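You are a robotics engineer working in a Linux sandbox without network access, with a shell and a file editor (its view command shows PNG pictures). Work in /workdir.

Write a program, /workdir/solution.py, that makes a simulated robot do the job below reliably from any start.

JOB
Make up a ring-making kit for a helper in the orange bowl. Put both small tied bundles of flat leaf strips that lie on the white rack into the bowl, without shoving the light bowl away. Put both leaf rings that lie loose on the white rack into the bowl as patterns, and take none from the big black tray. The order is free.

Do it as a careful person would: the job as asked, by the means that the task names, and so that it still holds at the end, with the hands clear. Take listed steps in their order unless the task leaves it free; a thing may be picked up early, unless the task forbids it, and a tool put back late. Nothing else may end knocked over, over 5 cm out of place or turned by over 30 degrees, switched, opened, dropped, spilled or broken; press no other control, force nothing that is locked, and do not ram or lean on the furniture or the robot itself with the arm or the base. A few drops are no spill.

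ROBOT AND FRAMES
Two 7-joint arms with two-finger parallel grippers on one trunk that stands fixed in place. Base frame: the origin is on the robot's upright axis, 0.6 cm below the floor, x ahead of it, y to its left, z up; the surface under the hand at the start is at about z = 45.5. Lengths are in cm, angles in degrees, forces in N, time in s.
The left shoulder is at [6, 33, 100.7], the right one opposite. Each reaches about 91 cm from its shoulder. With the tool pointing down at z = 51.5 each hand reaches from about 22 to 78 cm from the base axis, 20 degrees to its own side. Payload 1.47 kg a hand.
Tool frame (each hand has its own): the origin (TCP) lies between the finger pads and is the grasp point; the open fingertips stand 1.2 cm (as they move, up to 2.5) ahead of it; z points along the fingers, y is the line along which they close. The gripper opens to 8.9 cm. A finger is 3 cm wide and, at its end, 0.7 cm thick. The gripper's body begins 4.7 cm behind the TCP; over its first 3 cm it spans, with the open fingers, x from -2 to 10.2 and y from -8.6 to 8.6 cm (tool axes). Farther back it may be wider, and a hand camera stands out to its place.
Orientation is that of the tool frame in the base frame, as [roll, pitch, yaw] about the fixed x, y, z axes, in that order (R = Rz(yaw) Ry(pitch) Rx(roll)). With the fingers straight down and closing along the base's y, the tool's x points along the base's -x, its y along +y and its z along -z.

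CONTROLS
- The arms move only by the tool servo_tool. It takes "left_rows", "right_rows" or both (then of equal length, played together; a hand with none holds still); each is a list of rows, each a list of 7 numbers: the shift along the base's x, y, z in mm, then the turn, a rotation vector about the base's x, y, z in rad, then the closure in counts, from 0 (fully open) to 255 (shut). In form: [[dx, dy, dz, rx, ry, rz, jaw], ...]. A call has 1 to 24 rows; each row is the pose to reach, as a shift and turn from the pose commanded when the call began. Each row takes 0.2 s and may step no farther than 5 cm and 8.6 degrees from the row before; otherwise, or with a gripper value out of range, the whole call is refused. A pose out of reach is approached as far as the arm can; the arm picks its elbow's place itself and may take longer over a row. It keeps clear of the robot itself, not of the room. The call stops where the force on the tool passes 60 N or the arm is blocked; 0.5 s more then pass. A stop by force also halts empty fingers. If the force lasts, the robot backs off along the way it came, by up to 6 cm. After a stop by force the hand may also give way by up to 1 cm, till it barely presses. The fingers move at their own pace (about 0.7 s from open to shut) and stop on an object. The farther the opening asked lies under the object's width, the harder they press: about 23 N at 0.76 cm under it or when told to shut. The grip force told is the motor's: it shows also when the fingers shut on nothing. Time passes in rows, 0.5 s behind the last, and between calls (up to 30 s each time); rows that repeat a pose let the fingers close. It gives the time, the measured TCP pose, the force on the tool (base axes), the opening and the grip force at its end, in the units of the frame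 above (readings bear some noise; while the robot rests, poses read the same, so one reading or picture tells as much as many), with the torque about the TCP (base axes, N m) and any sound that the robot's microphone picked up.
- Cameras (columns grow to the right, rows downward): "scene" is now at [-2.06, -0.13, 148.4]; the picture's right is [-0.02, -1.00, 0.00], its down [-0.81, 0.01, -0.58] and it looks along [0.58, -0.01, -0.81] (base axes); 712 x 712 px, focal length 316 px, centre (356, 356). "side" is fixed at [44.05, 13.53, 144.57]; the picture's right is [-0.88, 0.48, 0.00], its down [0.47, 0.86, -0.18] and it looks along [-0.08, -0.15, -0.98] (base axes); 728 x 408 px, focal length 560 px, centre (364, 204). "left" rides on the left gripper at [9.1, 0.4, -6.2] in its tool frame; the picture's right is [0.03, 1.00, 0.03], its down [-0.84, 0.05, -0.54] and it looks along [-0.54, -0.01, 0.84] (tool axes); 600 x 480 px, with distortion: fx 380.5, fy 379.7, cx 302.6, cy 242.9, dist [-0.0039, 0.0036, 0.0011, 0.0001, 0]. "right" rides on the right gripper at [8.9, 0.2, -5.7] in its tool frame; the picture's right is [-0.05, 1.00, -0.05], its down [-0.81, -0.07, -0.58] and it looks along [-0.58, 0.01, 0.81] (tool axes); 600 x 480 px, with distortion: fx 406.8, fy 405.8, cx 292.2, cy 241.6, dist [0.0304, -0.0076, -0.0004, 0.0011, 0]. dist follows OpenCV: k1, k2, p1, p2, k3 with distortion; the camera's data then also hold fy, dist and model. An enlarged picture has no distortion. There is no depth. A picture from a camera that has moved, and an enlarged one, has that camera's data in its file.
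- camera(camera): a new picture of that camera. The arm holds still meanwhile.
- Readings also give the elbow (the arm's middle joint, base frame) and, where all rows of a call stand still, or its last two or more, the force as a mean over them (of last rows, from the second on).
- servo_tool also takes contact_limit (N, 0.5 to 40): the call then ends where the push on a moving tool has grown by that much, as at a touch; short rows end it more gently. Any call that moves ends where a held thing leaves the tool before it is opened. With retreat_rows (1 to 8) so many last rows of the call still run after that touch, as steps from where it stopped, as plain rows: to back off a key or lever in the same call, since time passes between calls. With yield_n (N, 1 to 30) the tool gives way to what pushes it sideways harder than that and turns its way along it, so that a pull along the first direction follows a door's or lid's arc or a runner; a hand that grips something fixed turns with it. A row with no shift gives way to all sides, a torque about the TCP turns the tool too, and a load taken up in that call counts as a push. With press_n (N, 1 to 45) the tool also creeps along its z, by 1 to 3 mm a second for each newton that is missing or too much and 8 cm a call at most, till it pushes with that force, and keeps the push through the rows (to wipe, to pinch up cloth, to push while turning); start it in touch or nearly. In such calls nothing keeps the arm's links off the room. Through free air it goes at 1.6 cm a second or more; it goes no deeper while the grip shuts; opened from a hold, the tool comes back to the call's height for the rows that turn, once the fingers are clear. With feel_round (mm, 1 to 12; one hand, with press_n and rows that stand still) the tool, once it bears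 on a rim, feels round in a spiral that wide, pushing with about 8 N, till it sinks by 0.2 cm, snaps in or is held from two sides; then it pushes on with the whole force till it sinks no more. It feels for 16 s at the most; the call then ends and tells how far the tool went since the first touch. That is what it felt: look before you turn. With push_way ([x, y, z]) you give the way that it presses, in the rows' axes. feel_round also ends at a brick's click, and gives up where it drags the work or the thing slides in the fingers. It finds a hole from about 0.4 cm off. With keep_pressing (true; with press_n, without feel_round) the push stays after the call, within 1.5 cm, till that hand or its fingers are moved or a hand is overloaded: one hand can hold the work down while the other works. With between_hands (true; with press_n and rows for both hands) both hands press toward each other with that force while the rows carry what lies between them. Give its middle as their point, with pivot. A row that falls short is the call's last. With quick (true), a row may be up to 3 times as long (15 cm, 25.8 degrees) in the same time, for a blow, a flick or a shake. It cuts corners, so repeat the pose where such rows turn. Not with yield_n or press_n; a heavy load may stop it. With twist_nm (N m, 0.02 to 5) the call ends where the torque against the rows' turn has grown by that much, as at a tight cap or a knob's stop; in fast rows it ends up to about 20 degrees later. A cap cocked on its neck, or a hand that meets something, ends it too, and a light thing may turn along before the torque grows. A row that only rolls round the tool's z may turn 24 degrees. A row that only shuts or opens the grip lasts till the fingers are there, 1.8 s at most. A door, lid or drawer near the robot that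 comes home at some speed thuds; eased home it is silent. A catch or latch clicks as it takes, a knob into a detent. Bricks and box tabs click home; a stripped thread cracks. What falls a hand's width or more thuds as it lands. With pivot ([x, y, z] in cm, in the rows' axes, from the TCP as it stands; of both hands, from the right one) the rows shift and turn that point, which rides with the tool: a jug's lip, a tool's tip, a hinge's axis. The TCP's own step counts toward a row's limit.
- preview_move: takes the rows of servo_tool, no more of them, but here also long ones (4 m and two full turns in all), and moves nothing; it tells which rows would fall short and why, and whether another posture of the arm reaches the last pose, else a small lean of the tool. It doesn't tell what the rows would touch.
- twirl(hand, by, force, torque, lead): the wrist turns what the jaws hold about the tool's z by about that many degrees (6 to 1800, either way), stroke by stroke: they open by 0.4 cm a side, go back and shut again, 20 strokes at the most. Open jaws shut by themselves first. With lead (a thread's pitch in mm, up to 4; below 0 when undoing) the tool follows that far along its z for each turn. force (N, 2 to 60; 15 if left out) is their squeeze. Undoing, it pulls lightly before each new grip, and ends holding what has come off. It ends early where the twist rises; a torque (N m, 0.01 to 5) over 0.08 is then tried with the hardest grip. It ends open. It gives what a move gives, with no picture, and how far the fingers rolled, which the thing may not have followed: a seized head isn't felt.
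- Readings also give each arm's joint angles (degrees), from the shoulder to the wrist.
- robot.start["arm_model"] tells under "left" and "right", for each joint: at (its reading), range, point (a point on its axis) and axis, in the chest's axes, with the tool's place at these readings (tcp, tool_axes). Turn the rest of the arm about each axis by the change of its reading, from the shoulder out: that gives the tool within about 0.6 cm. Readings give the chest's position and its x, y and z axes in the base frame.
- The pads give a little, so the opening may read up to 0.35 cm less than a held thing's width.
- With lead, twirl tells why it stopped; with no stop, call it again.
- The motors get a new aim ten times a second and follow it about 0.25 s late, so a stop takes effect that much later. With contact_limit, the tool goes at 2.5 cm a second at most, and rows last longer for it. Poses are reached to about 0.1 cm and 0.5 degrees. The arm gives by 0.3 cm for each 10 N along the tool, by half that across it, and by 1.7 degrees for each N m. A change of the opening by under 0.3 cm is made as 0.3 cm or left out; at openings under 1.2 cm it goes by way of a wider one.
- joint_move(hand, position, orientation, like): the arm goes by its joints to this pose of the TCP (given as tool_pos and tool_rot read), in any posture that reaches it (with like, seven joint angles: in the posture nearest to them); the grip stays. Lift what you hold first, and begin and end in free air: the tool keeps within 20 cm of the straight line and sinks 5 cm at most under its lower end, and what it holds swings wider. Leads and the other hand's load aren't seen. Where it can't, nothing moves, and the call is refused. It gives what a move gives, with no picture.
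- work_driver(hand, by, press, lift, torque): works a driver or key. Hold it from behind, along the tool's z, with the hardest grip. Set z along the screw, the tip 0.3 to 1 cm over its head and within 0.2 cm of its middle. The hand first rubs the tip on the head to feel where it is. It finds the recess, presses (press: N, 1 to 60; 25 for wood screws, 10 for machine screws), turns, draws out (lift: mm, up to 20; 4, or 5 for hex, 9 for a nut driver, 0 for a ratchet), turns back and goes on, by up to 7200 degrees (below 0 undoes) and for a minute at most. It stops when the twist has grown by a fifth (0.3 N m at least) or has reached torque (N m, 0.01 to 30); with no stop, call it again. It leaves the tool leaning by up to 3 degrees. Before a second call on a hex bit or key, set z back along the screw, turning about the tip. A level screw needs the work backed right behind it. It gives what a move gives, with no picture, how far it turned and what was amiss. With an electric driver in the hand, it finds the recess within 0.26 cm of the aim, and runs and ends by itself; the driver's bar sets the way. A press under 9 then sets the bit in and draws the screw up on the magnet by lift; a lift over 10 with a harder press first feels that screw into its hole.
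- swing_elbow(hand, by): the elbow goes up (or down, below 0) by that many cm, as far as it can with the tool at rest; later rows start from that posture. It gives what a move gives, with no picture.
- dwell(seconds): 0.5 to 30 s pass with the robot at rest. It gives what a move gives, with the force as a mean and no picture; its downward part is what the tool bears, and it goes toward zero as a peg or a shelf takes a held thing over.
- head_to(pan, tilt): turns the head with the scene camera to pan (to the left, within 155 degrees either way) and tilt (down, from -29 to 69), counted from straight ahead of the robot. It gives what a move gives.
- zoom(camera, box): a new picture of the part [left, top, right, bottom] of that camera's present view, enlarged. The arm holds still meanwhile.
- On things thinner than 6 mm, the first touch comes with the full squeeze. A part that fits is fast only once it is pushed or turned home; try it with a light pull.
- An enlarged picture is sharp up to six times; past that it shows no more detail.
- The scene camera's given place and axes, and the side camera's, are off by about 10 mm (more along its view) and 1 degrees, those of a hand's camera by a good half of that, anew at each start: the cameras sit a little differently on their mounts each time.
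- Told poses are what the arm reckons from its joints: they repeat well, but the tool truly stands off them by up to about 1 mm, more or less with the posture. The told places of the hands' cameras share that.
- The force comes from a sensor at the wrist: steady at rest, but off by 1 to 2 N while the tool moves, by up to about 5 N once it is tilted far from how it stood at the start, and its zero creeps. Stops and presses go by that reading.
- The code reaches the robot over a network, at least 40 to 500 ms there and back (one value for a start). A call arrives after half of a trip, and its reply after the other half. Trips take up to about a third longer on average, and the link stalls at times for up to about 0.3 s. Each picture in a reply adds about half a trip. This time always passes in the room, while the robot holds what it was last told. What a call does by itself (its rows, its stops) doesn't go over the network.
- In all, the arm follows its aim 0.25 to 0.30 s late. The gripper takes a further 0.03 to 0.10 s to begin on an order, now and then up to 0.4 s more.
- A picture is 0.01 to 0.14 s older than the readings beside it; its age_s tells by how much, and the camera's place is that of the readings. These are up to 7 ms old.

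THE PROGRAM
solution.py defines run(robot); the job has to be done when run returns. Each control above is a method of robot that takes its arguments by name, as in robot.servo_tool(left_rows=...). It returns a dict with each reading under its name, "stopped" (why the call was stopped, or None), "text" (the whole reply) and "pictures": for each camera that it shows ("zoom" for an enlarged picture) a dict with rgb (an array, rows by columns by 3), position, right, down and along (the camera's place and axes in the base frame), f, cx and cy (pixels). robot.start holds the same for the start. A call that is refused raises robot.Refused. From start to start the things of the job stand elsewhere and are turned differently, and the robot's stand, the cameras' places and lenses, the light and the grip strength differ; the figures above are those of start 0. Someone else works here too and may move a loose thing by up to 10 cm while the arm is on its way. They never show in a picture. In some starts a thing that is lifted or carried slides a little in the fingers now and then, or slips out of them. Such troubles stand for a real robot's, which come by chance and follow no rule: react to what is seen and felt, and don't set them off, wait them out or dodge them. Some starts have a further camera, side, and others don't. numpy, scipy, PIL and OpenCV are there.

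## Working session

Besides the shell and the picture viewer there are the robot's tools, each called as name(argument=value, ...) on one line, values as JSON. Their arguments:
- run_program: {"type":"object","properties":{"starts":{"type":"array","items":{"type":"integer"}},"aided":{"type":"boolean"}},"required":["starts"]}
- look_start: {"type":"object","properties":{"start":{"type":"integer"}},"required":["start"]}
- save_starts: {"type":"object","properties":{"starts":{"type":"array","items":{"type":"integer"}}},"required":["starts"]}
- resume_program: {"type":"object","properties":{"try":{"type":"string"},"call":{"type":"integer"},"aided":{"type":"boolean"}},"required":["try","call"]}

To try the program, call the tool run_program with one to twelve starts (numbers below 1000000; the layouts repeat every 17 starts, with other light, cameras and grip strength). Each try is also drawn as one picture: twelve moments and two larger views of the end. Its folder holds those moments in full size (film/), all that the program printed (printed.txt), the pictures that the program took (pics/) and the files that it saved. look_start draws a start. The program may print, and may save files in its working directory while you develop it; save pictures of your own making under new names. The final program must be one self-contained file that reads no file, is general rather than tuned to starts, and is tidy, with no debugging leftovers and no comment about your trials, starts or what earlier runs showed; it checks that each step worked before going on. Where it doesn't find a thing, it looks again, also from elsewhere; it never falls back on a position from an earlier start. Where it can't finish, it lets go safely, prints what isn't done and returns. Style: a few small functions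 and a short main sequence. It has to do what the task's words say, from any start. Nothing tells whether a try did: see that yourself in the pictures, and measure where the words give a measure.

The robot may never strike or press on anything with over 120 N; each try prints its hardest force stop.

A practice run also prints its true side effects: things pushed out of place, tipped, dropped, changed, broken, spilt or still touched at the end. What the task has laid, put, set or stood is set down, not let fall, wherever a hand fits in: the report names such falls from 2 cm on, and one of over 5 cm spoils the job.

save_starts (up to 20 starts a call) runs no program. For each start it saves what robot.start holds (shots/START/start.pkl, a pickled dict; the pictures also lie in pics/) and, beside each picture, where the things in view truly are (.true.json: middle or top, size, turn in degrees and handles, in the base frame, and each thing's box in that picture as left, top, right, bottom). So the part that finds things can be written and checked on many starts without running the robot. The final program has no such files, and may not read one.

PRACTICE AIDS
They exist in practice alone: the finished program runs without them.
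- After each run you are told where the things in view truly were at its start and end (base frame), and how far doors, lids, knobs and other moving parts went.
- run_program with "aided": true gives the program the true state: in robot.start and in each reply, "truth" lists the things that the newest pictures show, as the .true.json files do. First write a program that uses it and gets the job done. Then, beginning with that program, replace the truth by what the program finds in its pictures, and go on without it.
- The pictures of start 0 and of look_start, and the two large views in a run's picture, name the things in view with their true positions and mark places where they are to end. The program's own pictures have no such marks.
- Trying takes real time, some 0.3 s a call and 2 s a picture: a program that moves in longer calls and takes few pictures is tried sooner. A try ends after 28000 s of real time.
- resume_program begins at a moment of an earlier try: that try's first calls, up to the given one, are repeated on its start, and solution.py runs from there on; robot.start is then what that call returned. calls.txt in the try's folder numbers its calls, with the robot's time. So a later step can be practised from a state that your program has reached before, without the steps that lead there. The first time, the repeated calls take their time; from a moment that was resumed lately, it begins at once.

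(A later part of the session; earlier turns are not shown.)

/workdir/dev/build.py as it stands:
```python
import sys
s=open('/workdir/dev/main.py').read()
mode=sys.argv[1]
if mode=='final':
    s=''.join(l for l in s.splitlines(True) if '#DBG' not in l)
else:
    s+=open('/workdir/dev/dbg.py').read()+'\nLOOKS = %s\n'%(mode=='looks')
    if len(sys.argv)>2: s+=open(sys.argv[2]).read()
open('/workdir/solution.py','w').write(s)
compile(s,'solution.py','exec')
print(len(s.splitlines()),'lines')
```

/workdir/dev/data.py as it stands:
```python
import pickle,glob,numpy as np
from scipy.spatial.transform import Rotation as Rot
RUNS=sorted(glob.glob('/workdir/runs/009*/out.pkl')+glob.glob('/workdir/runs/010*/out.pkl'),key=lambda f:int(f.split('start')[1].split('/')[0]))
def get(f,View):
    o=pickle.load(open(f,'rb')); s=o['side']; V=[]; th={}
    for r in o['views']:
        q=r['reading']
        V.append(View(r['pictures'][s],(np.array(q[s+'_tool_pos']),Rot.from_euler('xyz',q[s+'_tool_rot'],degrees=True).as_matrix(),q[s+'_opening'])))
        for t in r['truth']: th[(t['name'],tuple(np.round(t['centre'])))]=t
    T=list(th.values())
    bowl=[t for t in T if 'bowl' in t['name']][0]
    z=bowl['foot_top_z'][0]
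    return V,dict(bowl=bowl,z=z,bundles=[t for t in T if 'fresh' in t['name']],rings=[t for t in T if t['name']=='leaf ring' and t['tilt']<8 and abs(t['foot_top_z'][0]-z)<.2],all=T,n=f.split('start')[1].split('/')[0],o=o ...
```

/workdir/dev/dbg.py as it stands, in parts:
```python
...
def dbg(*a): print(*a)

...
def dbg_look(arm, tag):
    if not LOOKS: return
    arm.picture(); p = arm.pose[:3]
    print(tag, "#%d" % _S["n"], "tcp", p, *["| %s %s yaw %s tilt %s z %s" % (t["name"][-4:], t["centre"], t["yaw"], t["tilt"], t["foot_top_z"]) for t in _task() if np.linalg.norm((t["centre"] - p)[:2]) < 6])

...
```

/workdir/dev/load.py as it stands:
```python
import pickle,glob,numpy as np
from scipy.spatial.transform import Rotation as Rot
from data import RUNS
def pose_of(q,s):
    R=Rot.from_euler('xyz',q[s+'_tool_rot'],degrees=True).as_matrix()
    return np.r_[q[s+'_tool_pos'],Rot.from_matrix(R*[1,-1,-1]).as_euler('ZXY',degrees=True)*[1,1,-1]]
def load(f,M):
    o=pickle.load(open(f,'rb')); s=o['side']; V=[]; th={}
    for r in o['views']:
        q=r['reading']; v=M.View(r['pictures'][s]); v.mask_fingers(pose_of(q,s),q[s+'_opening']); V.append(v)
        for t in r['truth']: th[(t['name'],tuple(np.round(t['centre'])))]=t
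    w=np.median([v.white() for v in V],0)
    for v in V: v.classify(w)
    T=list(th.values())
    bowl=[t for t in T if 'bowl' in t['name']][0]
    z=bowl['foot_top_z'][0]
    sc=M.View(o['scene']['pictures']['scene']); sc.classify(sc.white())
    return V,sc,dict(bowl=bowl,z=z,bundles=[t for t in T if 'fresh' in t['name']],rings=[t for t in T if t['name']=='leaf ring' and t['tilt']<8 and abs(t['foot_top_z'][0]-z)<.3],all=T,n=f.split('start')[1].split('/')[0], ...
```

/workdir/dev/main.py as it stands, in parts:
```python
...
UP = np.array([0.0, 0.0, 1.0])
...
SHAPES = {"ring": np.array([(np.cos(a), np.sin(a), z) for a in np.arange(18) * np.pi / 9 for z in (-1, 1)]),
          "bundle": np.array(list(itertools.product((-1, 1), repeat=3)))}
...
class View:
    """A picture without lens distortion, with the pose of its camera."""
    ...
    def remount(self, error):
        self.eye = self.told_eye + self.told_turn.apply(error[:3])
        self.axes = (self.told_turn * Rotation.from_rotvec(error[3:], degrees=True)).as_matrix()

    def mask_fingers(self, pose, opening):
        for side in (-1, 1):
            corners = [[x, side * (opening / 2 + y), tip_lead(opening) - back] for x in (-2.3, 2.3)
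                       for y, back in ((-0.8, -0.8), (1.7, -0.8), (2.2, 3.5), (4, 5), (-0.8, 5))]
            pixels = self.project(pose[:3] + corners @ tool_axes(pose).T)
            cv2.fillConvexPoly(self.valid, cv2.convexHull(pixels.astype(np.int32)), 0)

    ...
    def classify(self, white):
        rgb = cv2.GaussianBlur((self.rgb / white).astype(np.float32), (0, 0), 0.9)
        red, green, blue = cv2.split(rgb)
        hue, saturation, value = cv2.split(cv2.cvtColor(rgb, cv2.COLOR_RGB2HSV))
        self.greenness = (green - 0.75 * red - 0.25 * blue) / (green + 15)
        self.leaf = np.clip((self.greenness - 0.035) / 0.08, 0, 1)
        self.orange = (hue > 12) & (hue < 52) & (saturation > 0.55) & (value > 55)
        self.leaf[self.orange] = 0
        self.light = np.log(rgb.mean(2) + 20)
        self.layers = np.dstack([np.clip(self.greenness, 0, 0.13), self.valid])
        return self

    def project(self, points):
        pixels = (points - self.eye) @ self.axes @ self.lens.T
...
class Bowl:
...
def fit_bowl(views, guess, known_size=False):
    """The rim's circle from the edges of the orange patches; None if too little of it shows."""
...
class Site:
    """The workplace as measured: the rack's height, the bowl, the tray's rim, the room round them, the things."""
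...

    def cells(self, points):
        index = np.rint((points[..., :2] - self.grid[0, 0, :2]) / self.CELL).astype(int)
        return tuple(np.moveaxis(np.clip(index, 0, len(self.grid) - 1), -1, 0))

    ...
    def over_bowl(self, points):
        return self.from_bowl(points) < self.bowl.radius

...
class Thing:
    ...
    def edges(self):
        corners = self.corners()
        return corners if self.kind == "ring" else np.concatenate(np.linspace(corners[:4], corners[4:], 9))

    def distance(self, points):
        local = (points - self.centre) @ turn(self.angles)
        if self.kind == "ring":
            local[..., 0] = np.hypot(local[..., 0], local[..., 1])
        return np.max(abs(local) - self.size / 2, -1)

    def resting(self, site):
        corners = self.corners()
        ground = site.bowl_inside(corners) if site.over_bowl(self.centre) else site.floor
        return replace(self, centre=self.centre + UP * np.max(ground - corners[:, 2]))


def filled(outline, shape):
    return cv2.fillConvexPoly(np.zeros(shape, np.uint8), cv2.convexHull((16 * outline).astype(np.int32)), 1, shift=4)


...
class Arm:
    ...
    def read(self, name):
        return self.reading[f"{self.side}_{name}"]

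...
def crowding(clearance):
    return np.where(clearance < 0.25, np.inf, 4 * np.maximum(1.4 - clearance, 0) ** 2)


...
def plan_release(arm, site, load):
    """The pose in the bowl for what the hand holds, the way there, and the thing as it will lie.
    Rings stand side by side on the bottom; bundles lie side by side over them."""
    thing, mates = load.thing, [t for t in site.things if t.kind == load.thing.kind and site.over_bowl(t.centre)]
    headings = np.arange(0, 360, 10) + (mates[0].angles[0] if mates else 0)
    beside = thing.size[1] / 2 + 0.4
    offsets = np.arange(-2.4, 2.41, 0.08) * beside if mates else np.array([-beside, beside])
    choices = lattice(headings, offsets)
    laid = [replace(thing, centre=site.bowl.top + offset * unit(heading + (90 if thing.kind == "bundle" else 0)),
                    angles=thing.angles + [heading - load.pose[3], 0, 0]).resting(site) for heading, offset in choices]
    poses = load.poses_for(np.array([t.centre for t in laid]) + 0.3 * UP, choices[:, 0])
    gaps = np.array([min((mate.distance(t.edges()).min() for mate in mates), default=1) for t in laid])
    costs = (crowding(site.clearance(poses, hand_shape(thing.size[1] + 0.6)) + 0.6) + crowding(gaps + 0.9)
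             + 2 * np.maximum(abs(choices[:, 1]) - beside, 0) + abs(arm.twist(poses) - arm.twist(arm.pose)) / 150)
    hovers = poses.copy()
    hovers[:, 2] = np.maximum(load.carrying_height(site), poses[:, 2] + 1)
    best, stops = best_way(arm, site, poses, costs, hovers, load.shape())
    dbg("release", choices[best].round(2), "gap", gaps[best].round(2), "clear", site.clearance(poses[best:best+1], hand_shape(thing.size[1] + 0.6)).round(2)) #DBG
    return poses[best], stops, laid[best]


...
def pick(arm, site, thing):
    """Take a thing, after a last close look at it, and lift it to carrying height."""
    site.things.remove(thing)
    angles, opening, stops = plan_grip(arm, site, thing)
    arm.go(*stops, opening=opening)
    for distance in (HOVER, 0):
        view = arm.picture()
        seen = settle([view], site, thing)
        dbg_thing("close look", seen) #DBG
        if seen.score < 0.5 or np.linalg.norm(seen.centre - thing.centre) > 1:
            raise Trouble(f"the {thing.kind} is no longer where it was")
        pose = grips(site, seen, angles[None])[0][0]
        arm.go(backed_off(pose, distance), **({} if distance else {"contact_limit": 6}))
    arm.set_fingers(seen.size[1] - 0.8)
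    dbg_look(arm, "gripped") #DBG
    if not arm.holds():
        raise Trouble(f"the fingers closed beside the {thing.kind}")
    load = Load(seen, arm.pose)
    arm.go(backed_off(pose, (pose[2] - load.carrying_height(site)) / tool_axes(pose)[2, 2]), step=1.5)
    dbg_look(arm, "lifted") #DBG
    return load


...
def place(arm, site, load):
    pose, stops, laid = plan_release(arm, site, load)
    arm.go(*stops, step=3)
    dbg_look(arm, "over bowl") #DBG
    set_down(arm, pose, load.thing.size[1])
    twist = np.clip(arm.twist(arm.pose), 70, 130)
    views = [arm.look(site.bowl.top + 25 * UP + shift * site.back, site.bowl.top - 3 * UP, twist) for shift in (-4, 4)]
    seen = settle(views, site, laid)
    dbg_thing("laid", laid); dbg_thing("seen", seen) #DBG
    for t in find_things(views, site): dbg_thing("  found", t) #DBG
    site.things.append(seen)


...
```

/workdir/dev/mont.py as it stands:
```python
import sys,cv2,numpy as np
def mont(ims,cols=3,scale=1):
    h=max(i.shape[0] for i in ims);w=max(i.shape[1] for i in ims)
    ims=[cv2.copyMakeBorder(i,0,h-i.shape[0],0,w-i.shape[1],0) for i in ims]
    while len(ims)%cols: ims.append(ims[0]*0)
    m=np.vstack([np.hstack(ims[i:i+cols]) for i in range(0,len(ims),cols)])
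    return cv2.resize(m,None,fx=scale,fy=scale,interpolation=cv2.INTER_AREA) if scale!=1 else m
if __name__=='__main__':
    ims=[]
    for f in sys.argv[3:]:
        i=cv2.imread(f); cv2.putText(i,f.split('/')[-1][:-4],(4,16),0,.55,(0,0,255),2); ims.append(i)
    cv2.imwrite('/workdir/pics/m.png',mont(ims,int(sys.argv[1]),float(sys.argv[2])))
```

View /workdir/pics/m.png

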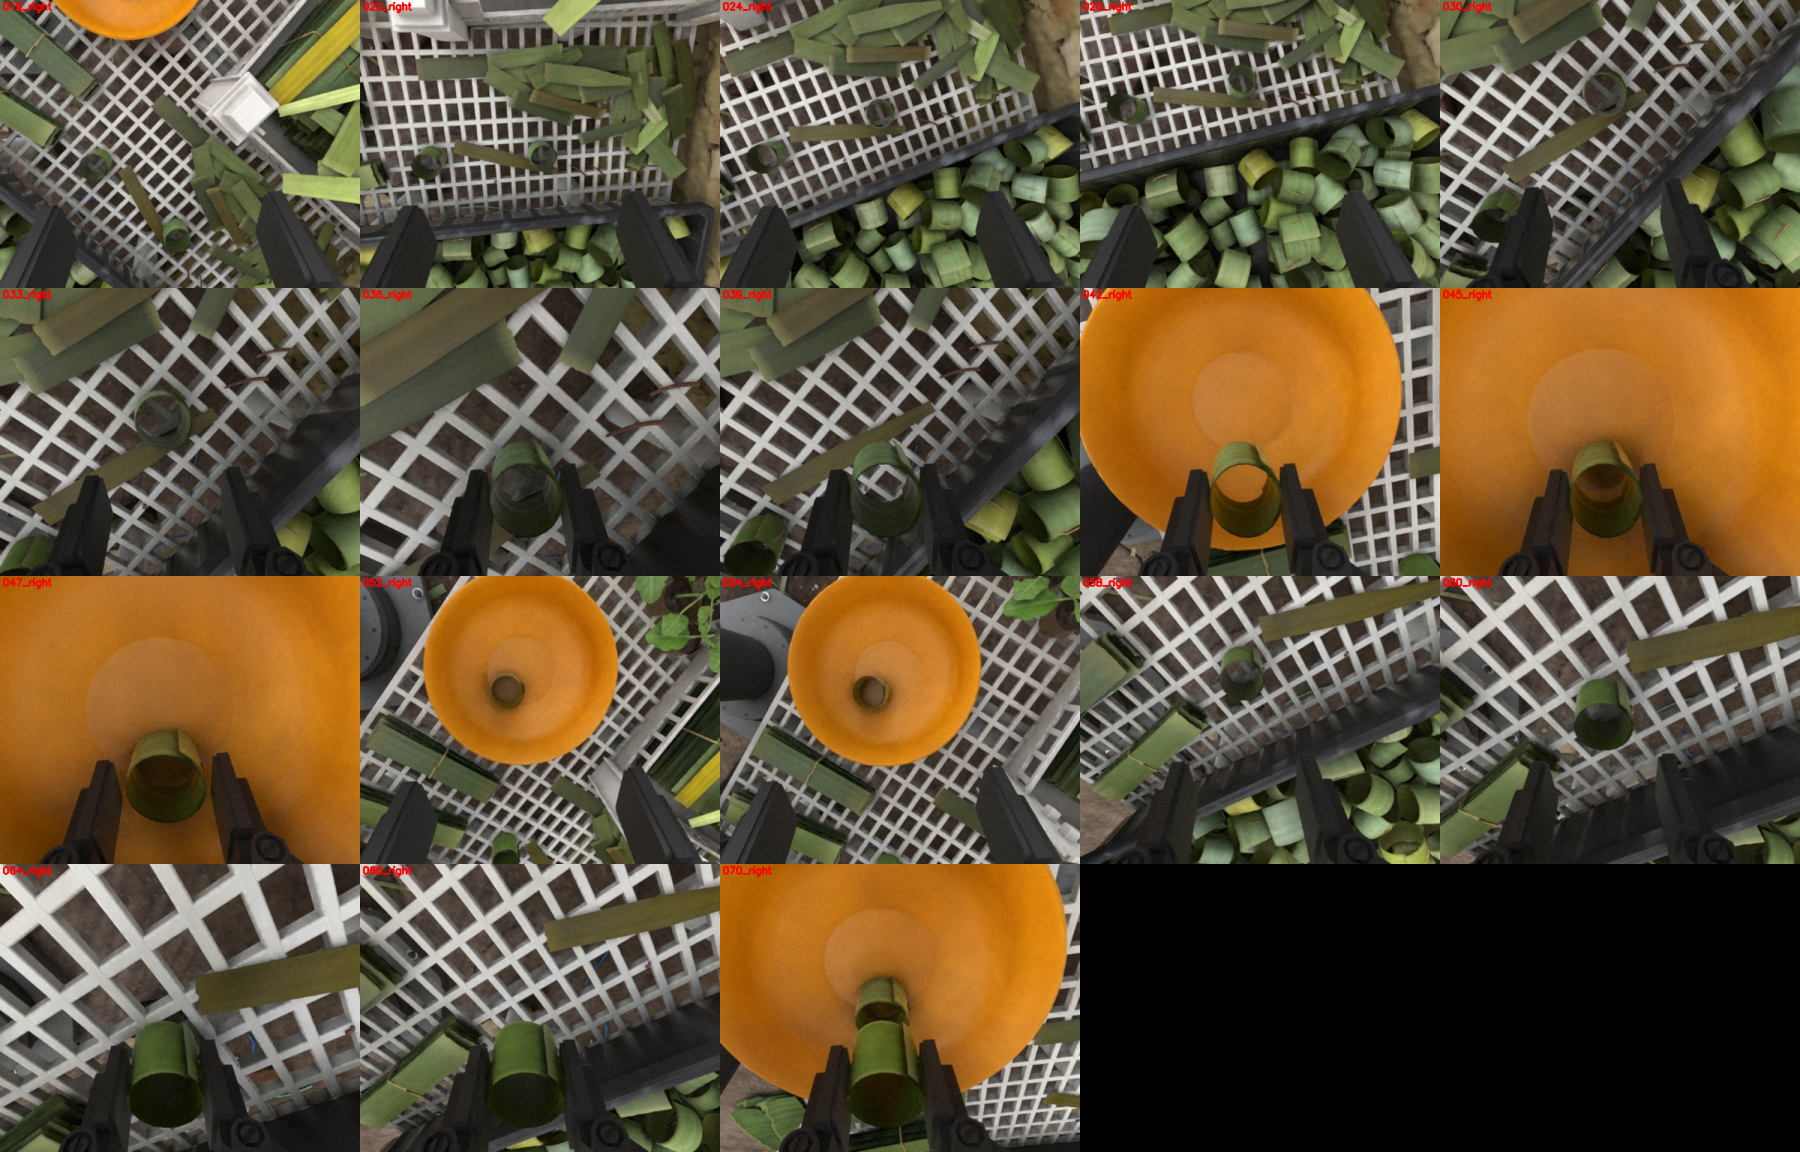

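```bash
cd /workdir/dev; cat > rl.py <<'E'
import pickle,glob,numpy as np,cv2,os
import main as M
from load import pose_of
from mont import mont
np.set_printoptions(suppress=True,linewidth=200)
M.dbg=print
def site_of(run,k=0):
    d=pickle.load(open(sorted(glob.glob(f'/workdir/runs/{run}/site*.pkl'))[k],'rb'))
    s=M.Site.__new__(M.Site); s.__dict__.update(d['site']); s.bowl=M.Bowl(**s.bowl); s.things=[M.Thing(**t) for t in s.things]
    return s,d
def view_of(run,n,d):
    r=pickle.load(open(f'/workdir/runs/{run}/v{n:03d}.pkl','rb')); side=list(r['pictures'])[0]
    v=M.View(r['pictures'][side]); q=r['reading']; v.pose=pose_of(q,side); v.opening=q[side+'_opening']; v.mask_fingers(v.pose,v.opening); v.remount(d['mount']); v.classify(d['white']); v.truth=r.get('truth'); v.n=n
    return v
def numbers(run): return sorted(int(os.path.basename(f)[1:4]) for f in glob.glob(f'/workdir/runs/{run}/v*.pkl'))
def grey(a): return cv2.cvtColor(np.clip(a*255,0,255).astype(np.uint8),cv2.COLOR_GRAY2BGR)
E
cat > t10.py <<'E'
from rl import *
run='011_start0'; s,d=site_of(run); ims=[]
for n in (36,44,46,59):
    v=view_of(run,n,d); b=M.fit_bowl([v],s.bowl,True); print(n,b)
    r,g,bl=cv2.split((v.rgb/d['white']).astype(np.float32)); w=r-g; ref=np.median(w[v.orange]); print(ref,np.median(r[v.orange]))
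    im=v.rgb[...,::-1].copy(); im[v.valid==0,0]=150
    ims+=[im,grey(1-w/ref),grey(1-r/np.median(r[v.orange])),grey(v.greenness*2+.7)]
cv2.imwrite('../pics/m.png',mont(ims,4,.6))
E
python3 t10.py
```

```text
36 Bowl(top=array([38.36491577, 19.7730693 , 51.81547616]), radius=np.float64(10.038268210192644))
73.330734 185.39717
44 Bowl(top=array([38.29545024, 19.81252342, 51.81547616]), radius=np.float64(10.038268210192644))
71.89723 184.41623
46 Bowl(top=array([38.27526971, 19.83579165, 51.81547616]), radius=np.float64(10.038268210192644))
71.97952 186.3781
59 Bowl(top=array([38.41053917, 19.76549388, 51.81547616]), radius=np.float64(10.038268210192644))
71.45113 179.51154
```

View /workdir/pics/m.png

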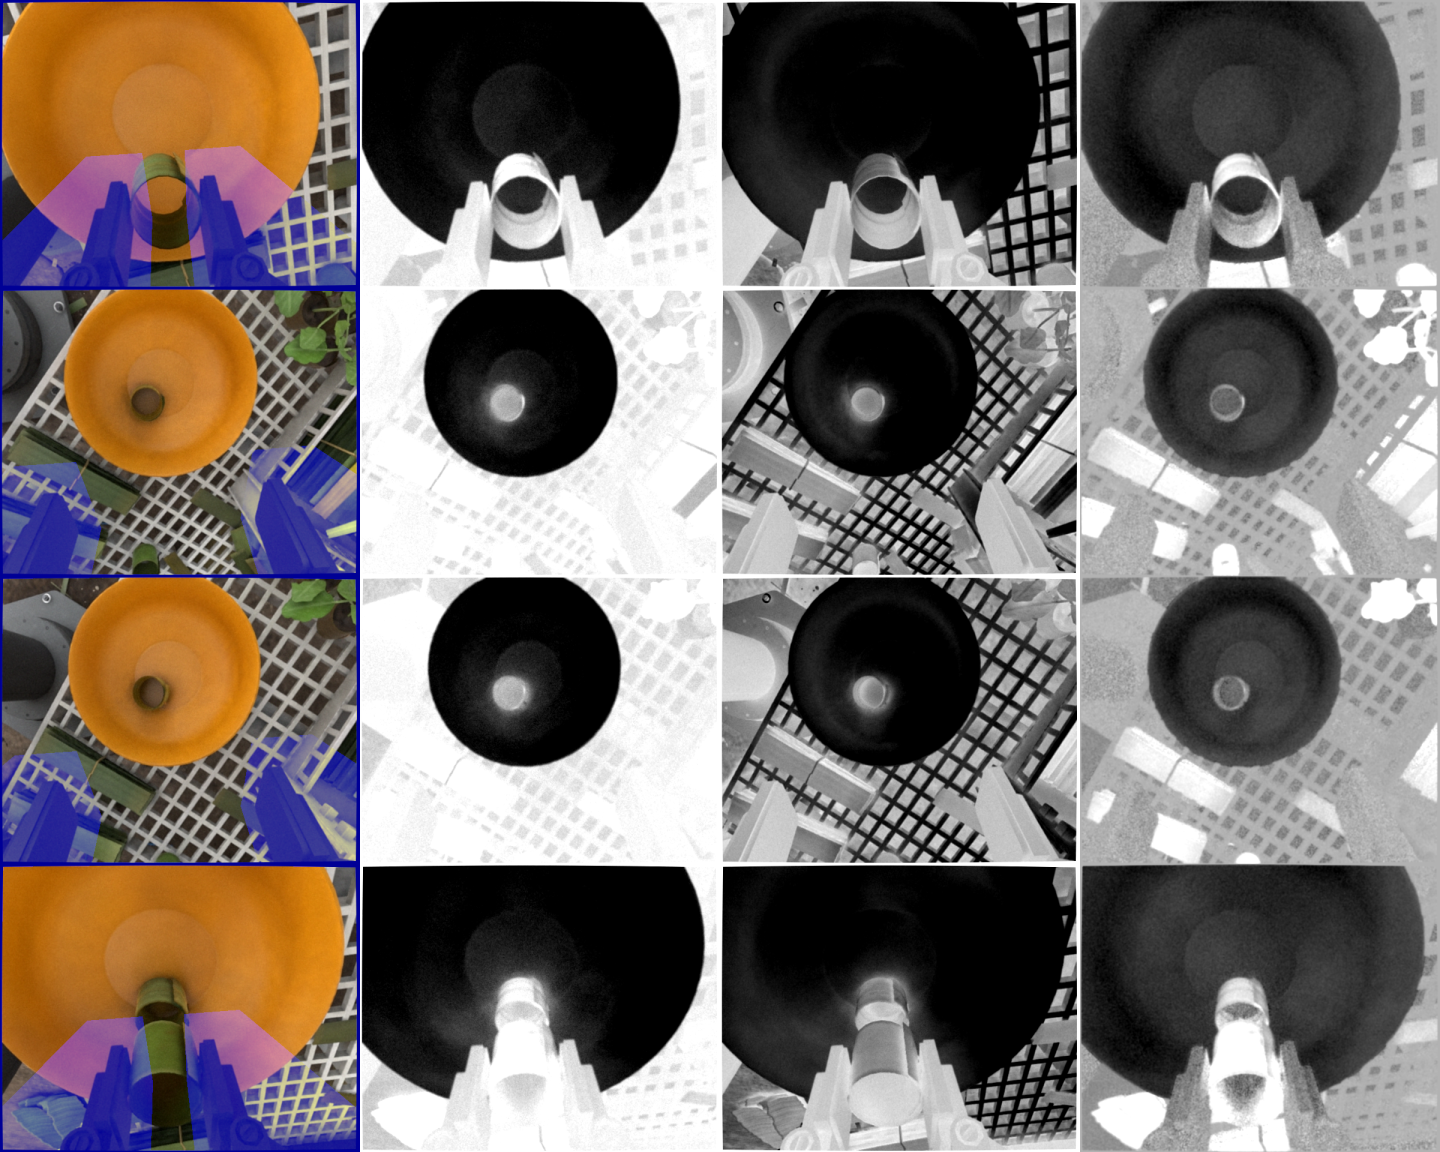

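```bash
cd /workdir/dev; python3 - <<'E'
s=open('main.py').read()
def rep(a,b):
    global s
    assert s.count(a)==1,(s.count(a),a)
    s=s.replace(a,b)
rep('''for x in (-2.3, 2.3)
                       for y, back in ((-0.8, -0.8), (1.7, -0.8), (2.2, 3.5), (4, 5), (-0.8, 5))]''','''for x in (-1.8, 1.8)
                       for y, back in ((-0.4, -0.4), (1.2, -0.4), (1.9, 3.5), (4, 5), (-0.4, 5))]''')
rep('''        return self

    def project''','''
    def discount_bowl(self, bowl):
        """Inside the rim, where the light is orange, reckon green from the bowl's own colour."""
        rim = bowl.top + SHAPES["ring"] * [bowl.radius - 0.4, bowl.radius - 0.4, 0]
        inside = filled(self.project(rim), self.valid.shape) > 0
        if np.sum(inside & self.orange) > 100:
            level = np.median(self.greenness[inside & self.orange])
            self.layers[inside, 0] = np.clip(0.6 * (self.greenness[inside] - level - 0.03), 0, 0.13)

    def project''')
rep('''    def cells(self, points):''','''    def follow_bowl(self, views):
        """Find the bowl anew, with what it holds; False if the views show too little of it."""
        bowl = fit_bowl(views, self.bowl, known_size=True)
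        dbg("bowl now", bowl and bowl.top.round(2)) #DBG
        if bowl:
            for thing in self.things:
                thing.centre = thing.centre + (bowl.top - self.bowl.top) * self.over_bowl(thing.centre)
            for view in views:
                view.discount_bowl(bowl)
            self.bowl = bowl
        return bowl is not None

    def cells(self, points):''')
rep('''    gaps = np.array([min((mate.distance(t.edges()).min() for mate in mates), default=1) for t in laid])''','''    gaps = np.array([min((t.gap_to(mate) for mate in mates), default=1) for t in laid])''')
rep('''crowding(gaps + 0.9)''','''crowding(3 * gaps)''')
rep('''    def resting(self, site):''','''    def gap_to(self, other):
        return other.distance(self.edges() * [1, 1, 0] + other.centre * UP).min()

    def resting(self, site):''')
rep('''for shift in (-4, 4)]
''','''for shift in (-7, 7)]
    site.follow_bowl(views)
''')
rep('''    dbg_look(arm, "gripped") #DBG
''','')
open('main.py','w').write(s)
E
python3 build.py looks
```

```text
894 lines
```

run_program(starts=[0,8], aided=true)

```text
start 0: the program ran to its end; ended at 162 s after 112 calls; force stops 0; side effects: none; picture: runs/012_start0/film.png
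truly, at the start (base frame, cm): fresh strip bundle middle [37.6, -5.1, 46.9], turned 9.0 degrees; orange bowl middle [38.2, 19.8, 48.8], turned -86.0 degrees; fresh strip bundle middle [36.8, 4.2, 46.9], turned -178.0 degrees; leaf ring middle [52.4, -2.6, 47.2], turned -81.0 degrees; leaf ring middle [68.7, -2.6, 47.4], turned -89.0 degrees; leaf strip middle [65.4, 23.5, 57.4], turned -120.0 degrees; leaf strip middle [68.7, 23.5, 57.8], turned -69.0 degrees; leaf strip middle [68.8, 31.0, 57.6], turned -84.0 degrees; leaf strip middle [61.7, 25.9, 54.7], turned -88.0 degrees; leaf strip middle [68.6, 32.6, 57.4], turned -67.0 degrees; leaf ring middle [57.4, -29.3, 53.8], turned -6.0 degrees; leaf strip middle [69.0, 34.4, 57.9], turned -111.0 degrees; leaf strip middle [65.3, 36.8, 57.1], turned -86.0 degrees; leaf ring middle [48.5, -17.2, 53.0], turned 173.0 degrees; leaf ring middle [57.1, -20.6, 51.3], turned -156.0 degrees; leaf ring middle [69.9, -23.2, 54.3], turned 84.0 degrees
truly, at the end (base frame, cm): fresh strip bundle middle [38.0, 18.9, 51.3], turned -12.0 degrees; orange bowl middle [38.4, 19.3, 48.8], turned -85.0 degrees; fresh strip bundle middle [38.8, 22.7, 53.1], turned 166.0 degrees; leaf ring middle [35.9, 21.1, 48.0], turned 27.0 degrees; leaf ring middle [38.0, 16.8, 48.0], turned -53.0 degrees; leaf ring middle [41.7, -29.9, 55.3], turned -161.0 degrees; leaf ring middle [41.0, -46.4, 51.2], turned 178.0 degrees; leaf ring middle [42.4, -34.8, 52.6], turned 21.0 degrees; leaf ring middle [54.2, -39.9, 53.5], turned -151.0 degrees; leaf ring middle [47.3, -41.2, 51.3], turned -177.0 degrees; leaf ring middle [35.4, -41.3, 50.9], turned -140.0 degrees; leaf ring middle [40.2, -41.6, 50.2], turned 156.0 degrees; leaf ring middle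 [45.6, -46.5, 50.1], turned -70.0 degrees; leaf ring middle [51.3, -46.4, 51.2], turned 153.0 degrees; leaf ring middle [46.2, -36.1, 51.1], turned -175.0 degrees; leaf ring middle [52.5, -34.4, 52.9], turned -179.0 degrees
rr 0.07 [  47   51   -2  127  -26   -8 -110] F [-0.2, -0.1, 0.3] open 3.64 17.4 
lifted #98 tcp [35.88  2.41 58.36] | ndle [35.9, 2.7, 56.3] yaw -178.0 tilt 0 z [54.9, 57.6]
plan [ 38.8  23.1  55.6 529.1   0.   -6. ] cost 4.16 strain 0.18 twist 109.0
preview every row is in reach
release [529.15  -3.83] gap 0.37 clear [0.5]
  #100 t148 r [ 38.8  23.1  58.4 169.1   0.   -6. ] err 0.08 [ 59  72   2  70 -13  37 -98] F [-0.3, -0.2, -0.1] open 3.64 17.1 
over bowl #101 tcp [38.82 23.16 58.34] | ndle [38.0, 19.0, 51.3] yaw -12.0 tilt 12 z [48.4, 54.1] | bowl [38.3, 19.4, 48.8] yaw -85.0 tilt 0 z [45.5, 52.0] | ndle [38.8, 23.2, 56.3] yaw 169.0 tilt 8 z [54.7, 58.0] | ring [35.8, 21.1, 48.0] yaw 27.0 tilt 0 z [46.3, 49.7]
  #102 t151 r [ 38.8  23.1  55.6 169.1   0.   -6. ] err 0.10 [ 59  76   2  66 -13  36 -99] F [-0.2, 0.5, 1.6] open 3.64 17.6 
lowered #103 tcp [38.78 23.18 55.72] | ndle [38.0, 18.9, 51.3] yaw -12.0 tilt 12 z [48.4, 54.1] | bowl [38.3, 19.3, 48.8] yaw -85.0 tilt 0 z [45.5, 52.0] | ndle [38.8, 23.1, 53.6] yaw 169.0 tilt 8 z [52.0, 55.2] | ring [35.9, 21.1, 48.0] yaw 27.0 tilt 0 z [46.3, 49.7]
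  #104 t153 r [ 38.8  23.2  55.7 169.3   0.   -5.9] err 0.11 [ 59  76   2  66 -13  36 -99] F [-0.4, -0.3, 0.2] open 4.35 0.0 
released #105 tcp [38.8  23.15 55.62] | ndle [38.0, 19.0, 51.3] yaw -12.0 tilt 11 z [48.5, 54.1] | bowl [38.4, 19.3, 48.8] yaw -85.0 tilt 0 z [45.5, 52.0] | ndle [38.8, 23.0, 53.3] yaw 169.0 tilt 10 z [51.5, 55.0] | ring [35.9, 21.1, 48.0] yaw 27.0 tilt 0 z [46.3, 49.7]
  #106 t154 r [ 38.4  23.2  59.6 169.3   0.   -5.9] err 0.06 [  60   69    1   72  -11   37 -100] F [-0.4, -0.3, 0.0] open 4.35 0.0 
  #107 t155 r [ 37.6  23.3  67.5 169.3   0.   -5.9] err 0.02 [ 60  57   3  80 -12  41 -99] F [-0.5, -0.1, 0.5] open 4.32 0.1 
  #108 t157 r [ 39.1  18.8  69.3 172.8  -1.3  10. ] err 0.08 [  44   54   14   85   -4   46 -118] F [-0.1, 0.1, 0.2] open 8.87 0.1 
  #110 t159 r [ 46.7  14.8  66.9 131.5  10.3  33.6] err 0.14 [  28   68   18   67   20   60 -104] F [-0.2, 0.1, 0.1] open 8.87 0.0 
bowl now [38.34 19.3  51.72]
laid #111 bundle [39.04 23.09 53.09] [709.   0.   0.] score 0.84 err [ 0.24  0.39 -0.01] yaw 166.0 tilt 24
seen #111 bundle [38.78 22.5  53.09] [705.   0.   0.] score 0.62 err [-0.02 -0.2  -0.01] yaw 166.0 tilt 24
  found #111 bundle [38.75 22.51 53.09] [165.   0.   0.] score 0.62 err [-0.05 -0.19 -0.01] yaw 166.0 tilt 24
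  found #111 bundle [38.08 19.14 51.76] [170.   0.   0.] score 0.62 err [0.08 0.24 0.46] yaw -12.0 tilt 11

start 8: the simulator could not run this start; take another
```

```bash
cd /workdir; ls runs | tail -3; ls runs/012_start8 2>/dev/null | head -30; tail -5 runs/012_start8/printed.txt; sed -n '42,104p' runs/012_start0/printed.txt | cut -c1-300; ls runs/012_start0/pics/*.png | tail -20 | xargs python3 dev/mont.py 5 0.6
```

```text
010_start7
011_start0
012_start0
seen #45 ring [37.79 17.17 48.13] [37.  0.  0.] score 0.67 err [-0.01 -0.03  0.13] yaw -54.0 tilt 0
  found #45 bundle [36.95  4.33 47.31] [ 2. 90.  0.] score 0.83 err [0.15 0.13 0.41] yaw -178.0 tilt 0
  found #45 ring [37.83 17.28 48.29] [173.  90.   0.] score 0.75 err [0.03 0.08 0.29] yaw -54.0 tilt 0
  found #45 ring [43.68 -4.22 47.16] [57.  0.  0.] score 0.65 err [-8.72 -1.62 -0.04] yaw -81.0 tilt 0
plan [52.4 -2.6 48.7 45.   0.   0. ] cost 0.0 strain 0.0 twist 12.0
preview every row is in reach
grip clearance [1.44 2.09 2.89 3.37] opening 5.2
  #47 t77 r [52.4 -2.6 61.7 45.   0.   0. ] err 0.01 [ 48  54 -14 102  25  27 -29] F [-0.5, -0.1, 0.1] open 5.2 0.1 
close look #48 ring [52.37 -2.68 47.16] [-5.  0.  0.] score 0.85 err [-0.03 -0.08 -0.04] yaw -81.0 tilt 0
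  #49 t79 r [52.4 -2.7 55.2 45.   0.   0. ] err 0.05 [ 46  65 -12  95  28  23 -30] F [-0.2, -0.1, -0.3] open 5.2 0.1 
close look #50 ring [52.34 -2.62 47.16] [-28.   0.   0.] score 0.88 err [-0.06 -0.02 -0.04] yaw -81.0 tilt 0
  #51 t82 r [52.3 -2.6 48.7 45.   0.   0. ] err 0.07 [ 44  76 -10  86  27  21 -30] F [-0.1, 0.0, 0.2] open 5.2 0.0 
  #52 t84 r [52.3 -2.6 48.7 45.1 -0.1  0.1] err 0.08 [ 44  76 -10  86  27  21 -30] F [0.4, 0.3, 1.7] open 3.52 3.9 
  #53 t85 r [52.3 -2.6 56.9 45.   0.   0. ] err 0.08 [ 46  62 -12  97  26  24 -29] F [-0.4, -0.1, -0.2] open 3.52 3.9 
lifted #54 tcp [52.33 -2.66 56.78] | ring [52.4, -2.6, 55.3] yaw -81.0 tilt 0 z [53.5, 57.0]
plan [ 35.9  21.2  50.1 146.7   0.   -0.2] cost 1.32 strain 0.16 twist 85.0
preview every row is in reach
release [146.65   2.75] gap 0.42 clear [0.98]
  #56 t90 r [ 35.9  21.2  56.9 146.7   0.   -0.2] err 0.09 [ 59  69   3  78  -5  33 -82] F [-0.3, 0.0, -0.2] open 3.52 4.2 
over bowl #57 tcp [35.89 21.32 56.9 ] | bowl [38.2, 19.8, 48.8] yaw -86.0 tilt 0 z [45.5, 52.0] | ring [35.9, 21.3, 55.4] yaw 21.0 tilt 1 z [53.6, 57.1] | ring [37.8, 17.2, 48.0] yaw -54.0 tilt 0 z [46.3, 49.7]
  #58 t94 r [ 35.9  21.2  50.1 146.7   0.   -0.2] err 0.05 [ 59  82   3  67  -6  31 -82] F [-0.4, 0.2, -0.1] open 3.52 4.4 
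lowered #59 tcp [35.87 21.19 50.05] | bowl [38.2, 19.8, 48.8] yaw -86.0 tilt 0 z [45.5, 52.0] | ring [35.8, 21.2, 48.5] yaw 21.0 tilt 0 z [46.8, 50.2] | ring [37.8, 17.2, 48.0] yaw -54.0 tilt 0 z [46.3, 49.7]
  #60 t95 r [ 35.9  21.2  50.  146.7  -0.1  -0.1] err 0.03 [ 59  82   3  67  -6  31 -82] F [-0.3, 0.1, 0.2] open 4.67 0.0 
released #61 tcp [35.86 21.17 50.03] | bowl [38.2, 19.8, 48.8] yaw -86.0 tilt 0 z [45.5, 52.0] | ring [35.9, 21.2, 48.0] yaw 22.0 tilt 0 z [46.3, 49.7] | ring [37.8, 17.2, 48.0] yaw -54.0 tilt 0 z [46.3, 49.7]
  #62 t97 r [ 35.9  21.2  54.  146.7  -0.1  -0.1] err 0.04 [ 58  74   3  74  -6  32 -82] F [-0.5, -0.2, -0.1] open 4.67 0.1 
  #63 t98 r [ 35.8  21.2  62.  146.7  -0.1  -0.1] err 0.03 [ 59  61   3  84  -5  35 -83] F [-0.4, 0.1, 0.1] open 4.67 0.0 
  #64 t100 r [ 38.2  17.   69.1 150.1  -6.7  11.6] err 0.12 [  39   48   17  101    1   28 -102] F [0.0, 0.0, 0.1] open 8.87 0.1 
  #66 t103 r [ 46.4  15.1  67.  128.8  10.7  33.1] err 0.19 [ 25  67  22  71  15  56 -99] F [0.1, 0.0, -0.2] open 8.87 0.1 
bowl now [38.21 19.78 51.72]
laid #67 ring [35.91 21.3  48.16] [74.  0.  0.] score 0.88 err [0.01 0.1  0.16] yaw 22.0 tilt 0
seen #67 ring [35.73 21.13 48.18] [78.  0.  0.] score 0.45 err [-0.17 -0.07  0.18] yaw 22.0 tilt 0
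  found #67 bundle [36.78  4.32 47.31] [ 2. 90.  0.] score 0.84 err [-0.02  0.12  0.41] yaw -178.0 tilt 0
  found #67 ring [37.84 17.21 48.31] [ 9. 90.  0.] score 0.66 err [0.04 0.01 0.31] yaw -54.0 tilt 0
plan [ 38.4  -4.2  49.6 189.9  16.   18. ] cost 3.24 strain 0.23 twist 148.0
preview every row is in reach
grip clearance [0.92 1.56 2.2  3.  ] opening 5.47
  #69 t108 r [ 41.8  -0.2  61.4 189.9  16.   18. ] err 0.14 [  32   58   14   92  -18   56 -132] F [-0.3, 0.5, -0.3] open 5.47 0.0 
close look #70 bundle [37.22 -5.29 46.79] [10.  0.  0.] score 0.88 err [-0.38 -0.19 -0.11] yaw 9.0 tilt 0
  #71 t110 r [ 39.7  -2.3  55.5 189.9  16.   18. ] err 0.03 [  32   63   12   95  -20   48 -130] F [-0.1, 0.6, 0.0] open 5.47 0.1 
close look #72 bundle [37.25 -5.24 46.79] [10.  0.  0.] score 0.85 err [-0.35 -0.14 -0.11] yaw 9.0 tilt 0
  #73 t113 r [ 38.   -4.3  49.6 189.9  16.   18. ] err 0.09 [  33   70   10   94  -21   42 -130] F [-0.1, 0.5, -0.3] open 5.47 0.1 
  #74 t115 r [ 38.   -4.3  49.5 189.9  16.1  18. ] err 0.01 [  33   70   10   94  -21   42 -130] F [-0.2, 0.4, -0.4] open 3.76 22.1 
  #75 t117 r [ 40.3  -1.5  57.6 189.9  16.   18. ] err 0.05 [  32   61   13   94  -20   51 -131] F [-0.2, 0.1, -1.2] open 3.76 21.9 
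lifted #76 tcp [40.37 -1.57 57.63] | ndle [39.9, -2.2, 55.1] yaw 9.0 tilt 0 z [53.7, 56.5]
plan [ 38.7  17.3  55.8 170.    0.   18. ] cost 0.25 strain 0.02 twist 113.0
preview every row is in reach
release [170.     2.28] gap 1 clear [3.86]
  #78 t120 r [ 38.7  17.3  57.6 170.    0.   18. ] err 0.13 [  38   73   20   73   -7   46 -119] F [0.0, 0.3, 0.0] open 3.76 21.4 
over bowl #79 tcp [38.59 17.45 57.65] | ndle [38.1, 17.7, 55.0] yaw -11.0 tilt 16 z [53.1, 56.8] | bowl [38.2, 19.8, 48.8] yaw -86.0 tilt 0 z [45.5, 52.0] | ring [35.9, 21.2, 48.0] yaw 22.0 tilt 0 z [46.3, 49.7] | ring [37.8, 17.2, 48.0] yaw -54.0 tilt 0 z [46.3, 49.7]
  #80 t121 r [ 38.7  17.3  55.8 170.    0.   18. ] err 0.05 [  38   76   20   70   -7   46 -120] F [-0.4, 0.3, -0.1] open 3.76 21.2 
lowered #81 tcp [38.7  17.37 55.83] | ndle [38.1, 17.6, 53.1] yaw -11.0 tilt 16 z [51.2, 55.0] | bowl [38.4, 19.7, 48.8] yaw -85.0 tilt 0 z [45.5, 52.0] | ring [36.0, 21.0, 48.0] yaw 23.0 tilt 0 z [46.3, 49.7] | ring [38.0, 17.0, 48.0] yaw -53.0 tilt 0 z [46.3, 49.7]
  #82 t123 r [ 38.7  17.4  55.8 170.   -0.   18.3] err 0.02 [  38   76   20   70   -7   46 -120] F [-0.3, 0.4, 0.2] open 4.32 0.3 
released #83 tcp [38.68 17.36 55.82] | ndle [38.1, 17.8, 52.5] yaw -11.0 tilt 2 z [51.0, 53.9] | bowl [38.4, 19.4, 48.8] yaw -85.0 tilt 0 z [45.5, 52.0] | ring [36.0, 20.8, 48.0] yaw 23.0 tilt 0 z [46.3, 49.7] | ring [38.0, 16.9, 48.0] yaw -53.0 tilt 0 z [46.3, 49.7]
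  #84 t125 r [ 39.9  17.1  59.6 170.   -0.   18.3] err 0.09 [  36   71   21   73   -7   48 -120] F [-0.1, 0.1, -0.1] open 4.32 0.0 
  #85 t126 r [ 42.4  16.6  67.3 170.   -0.   18.3] err 0.05 [  33   63   23   74   -6   55 -120] F [0.0, 0.3, 0.1] open 4.32 0.0 
  #86 t128 r [ 39.   20.   69.3 180.8   0.7  10. ] err 0.22 [  41   59   21   77  -13   54 -119] F [-0.2, 0.2, 0.0] open 8.87 0.0 
  #88 t131 r [ 46.5  15.1  66.9 129.5  10.6  33.2] err 0.28 [ 25  68  23  70  14  56 -99] F [0.4, 0.1, 0.2] open 8.87 0.0 
bowl now [38.32 19.32 51.72]
laid #89 bundle [37.81 17.53 52.7 ] [350.   0.   0.] score 0.85 err [-0.19 -1.47  1.4 ] yaw -12.0 tilt 11
seen #89 bundle [38.14 19.02 51.64] [349.   0.   0.] score 0.88 err [0.14 0.02 0.34] yaw -12.0 tilt 11
  found #89 bundle [38.09 19.04 51.74] [170.   0.   0.] score 0.88 err [0.09 0.04 0.44] yaw -12.0 tilt 11
  found #89 bundle [36.72  4.34 47.31] [ 1. 90.  0.] score 0.82 err [-0.08  0.14  0.41] yaw -178.0 tilt 0
plan [ 36.5   3.8  49.  182.4  -8.   -6. ] cost 0.88 strain 0.16 twist 132.0tail: cannot open 'runs/012_start8/printed.txt' for reading: No such file or directory
```

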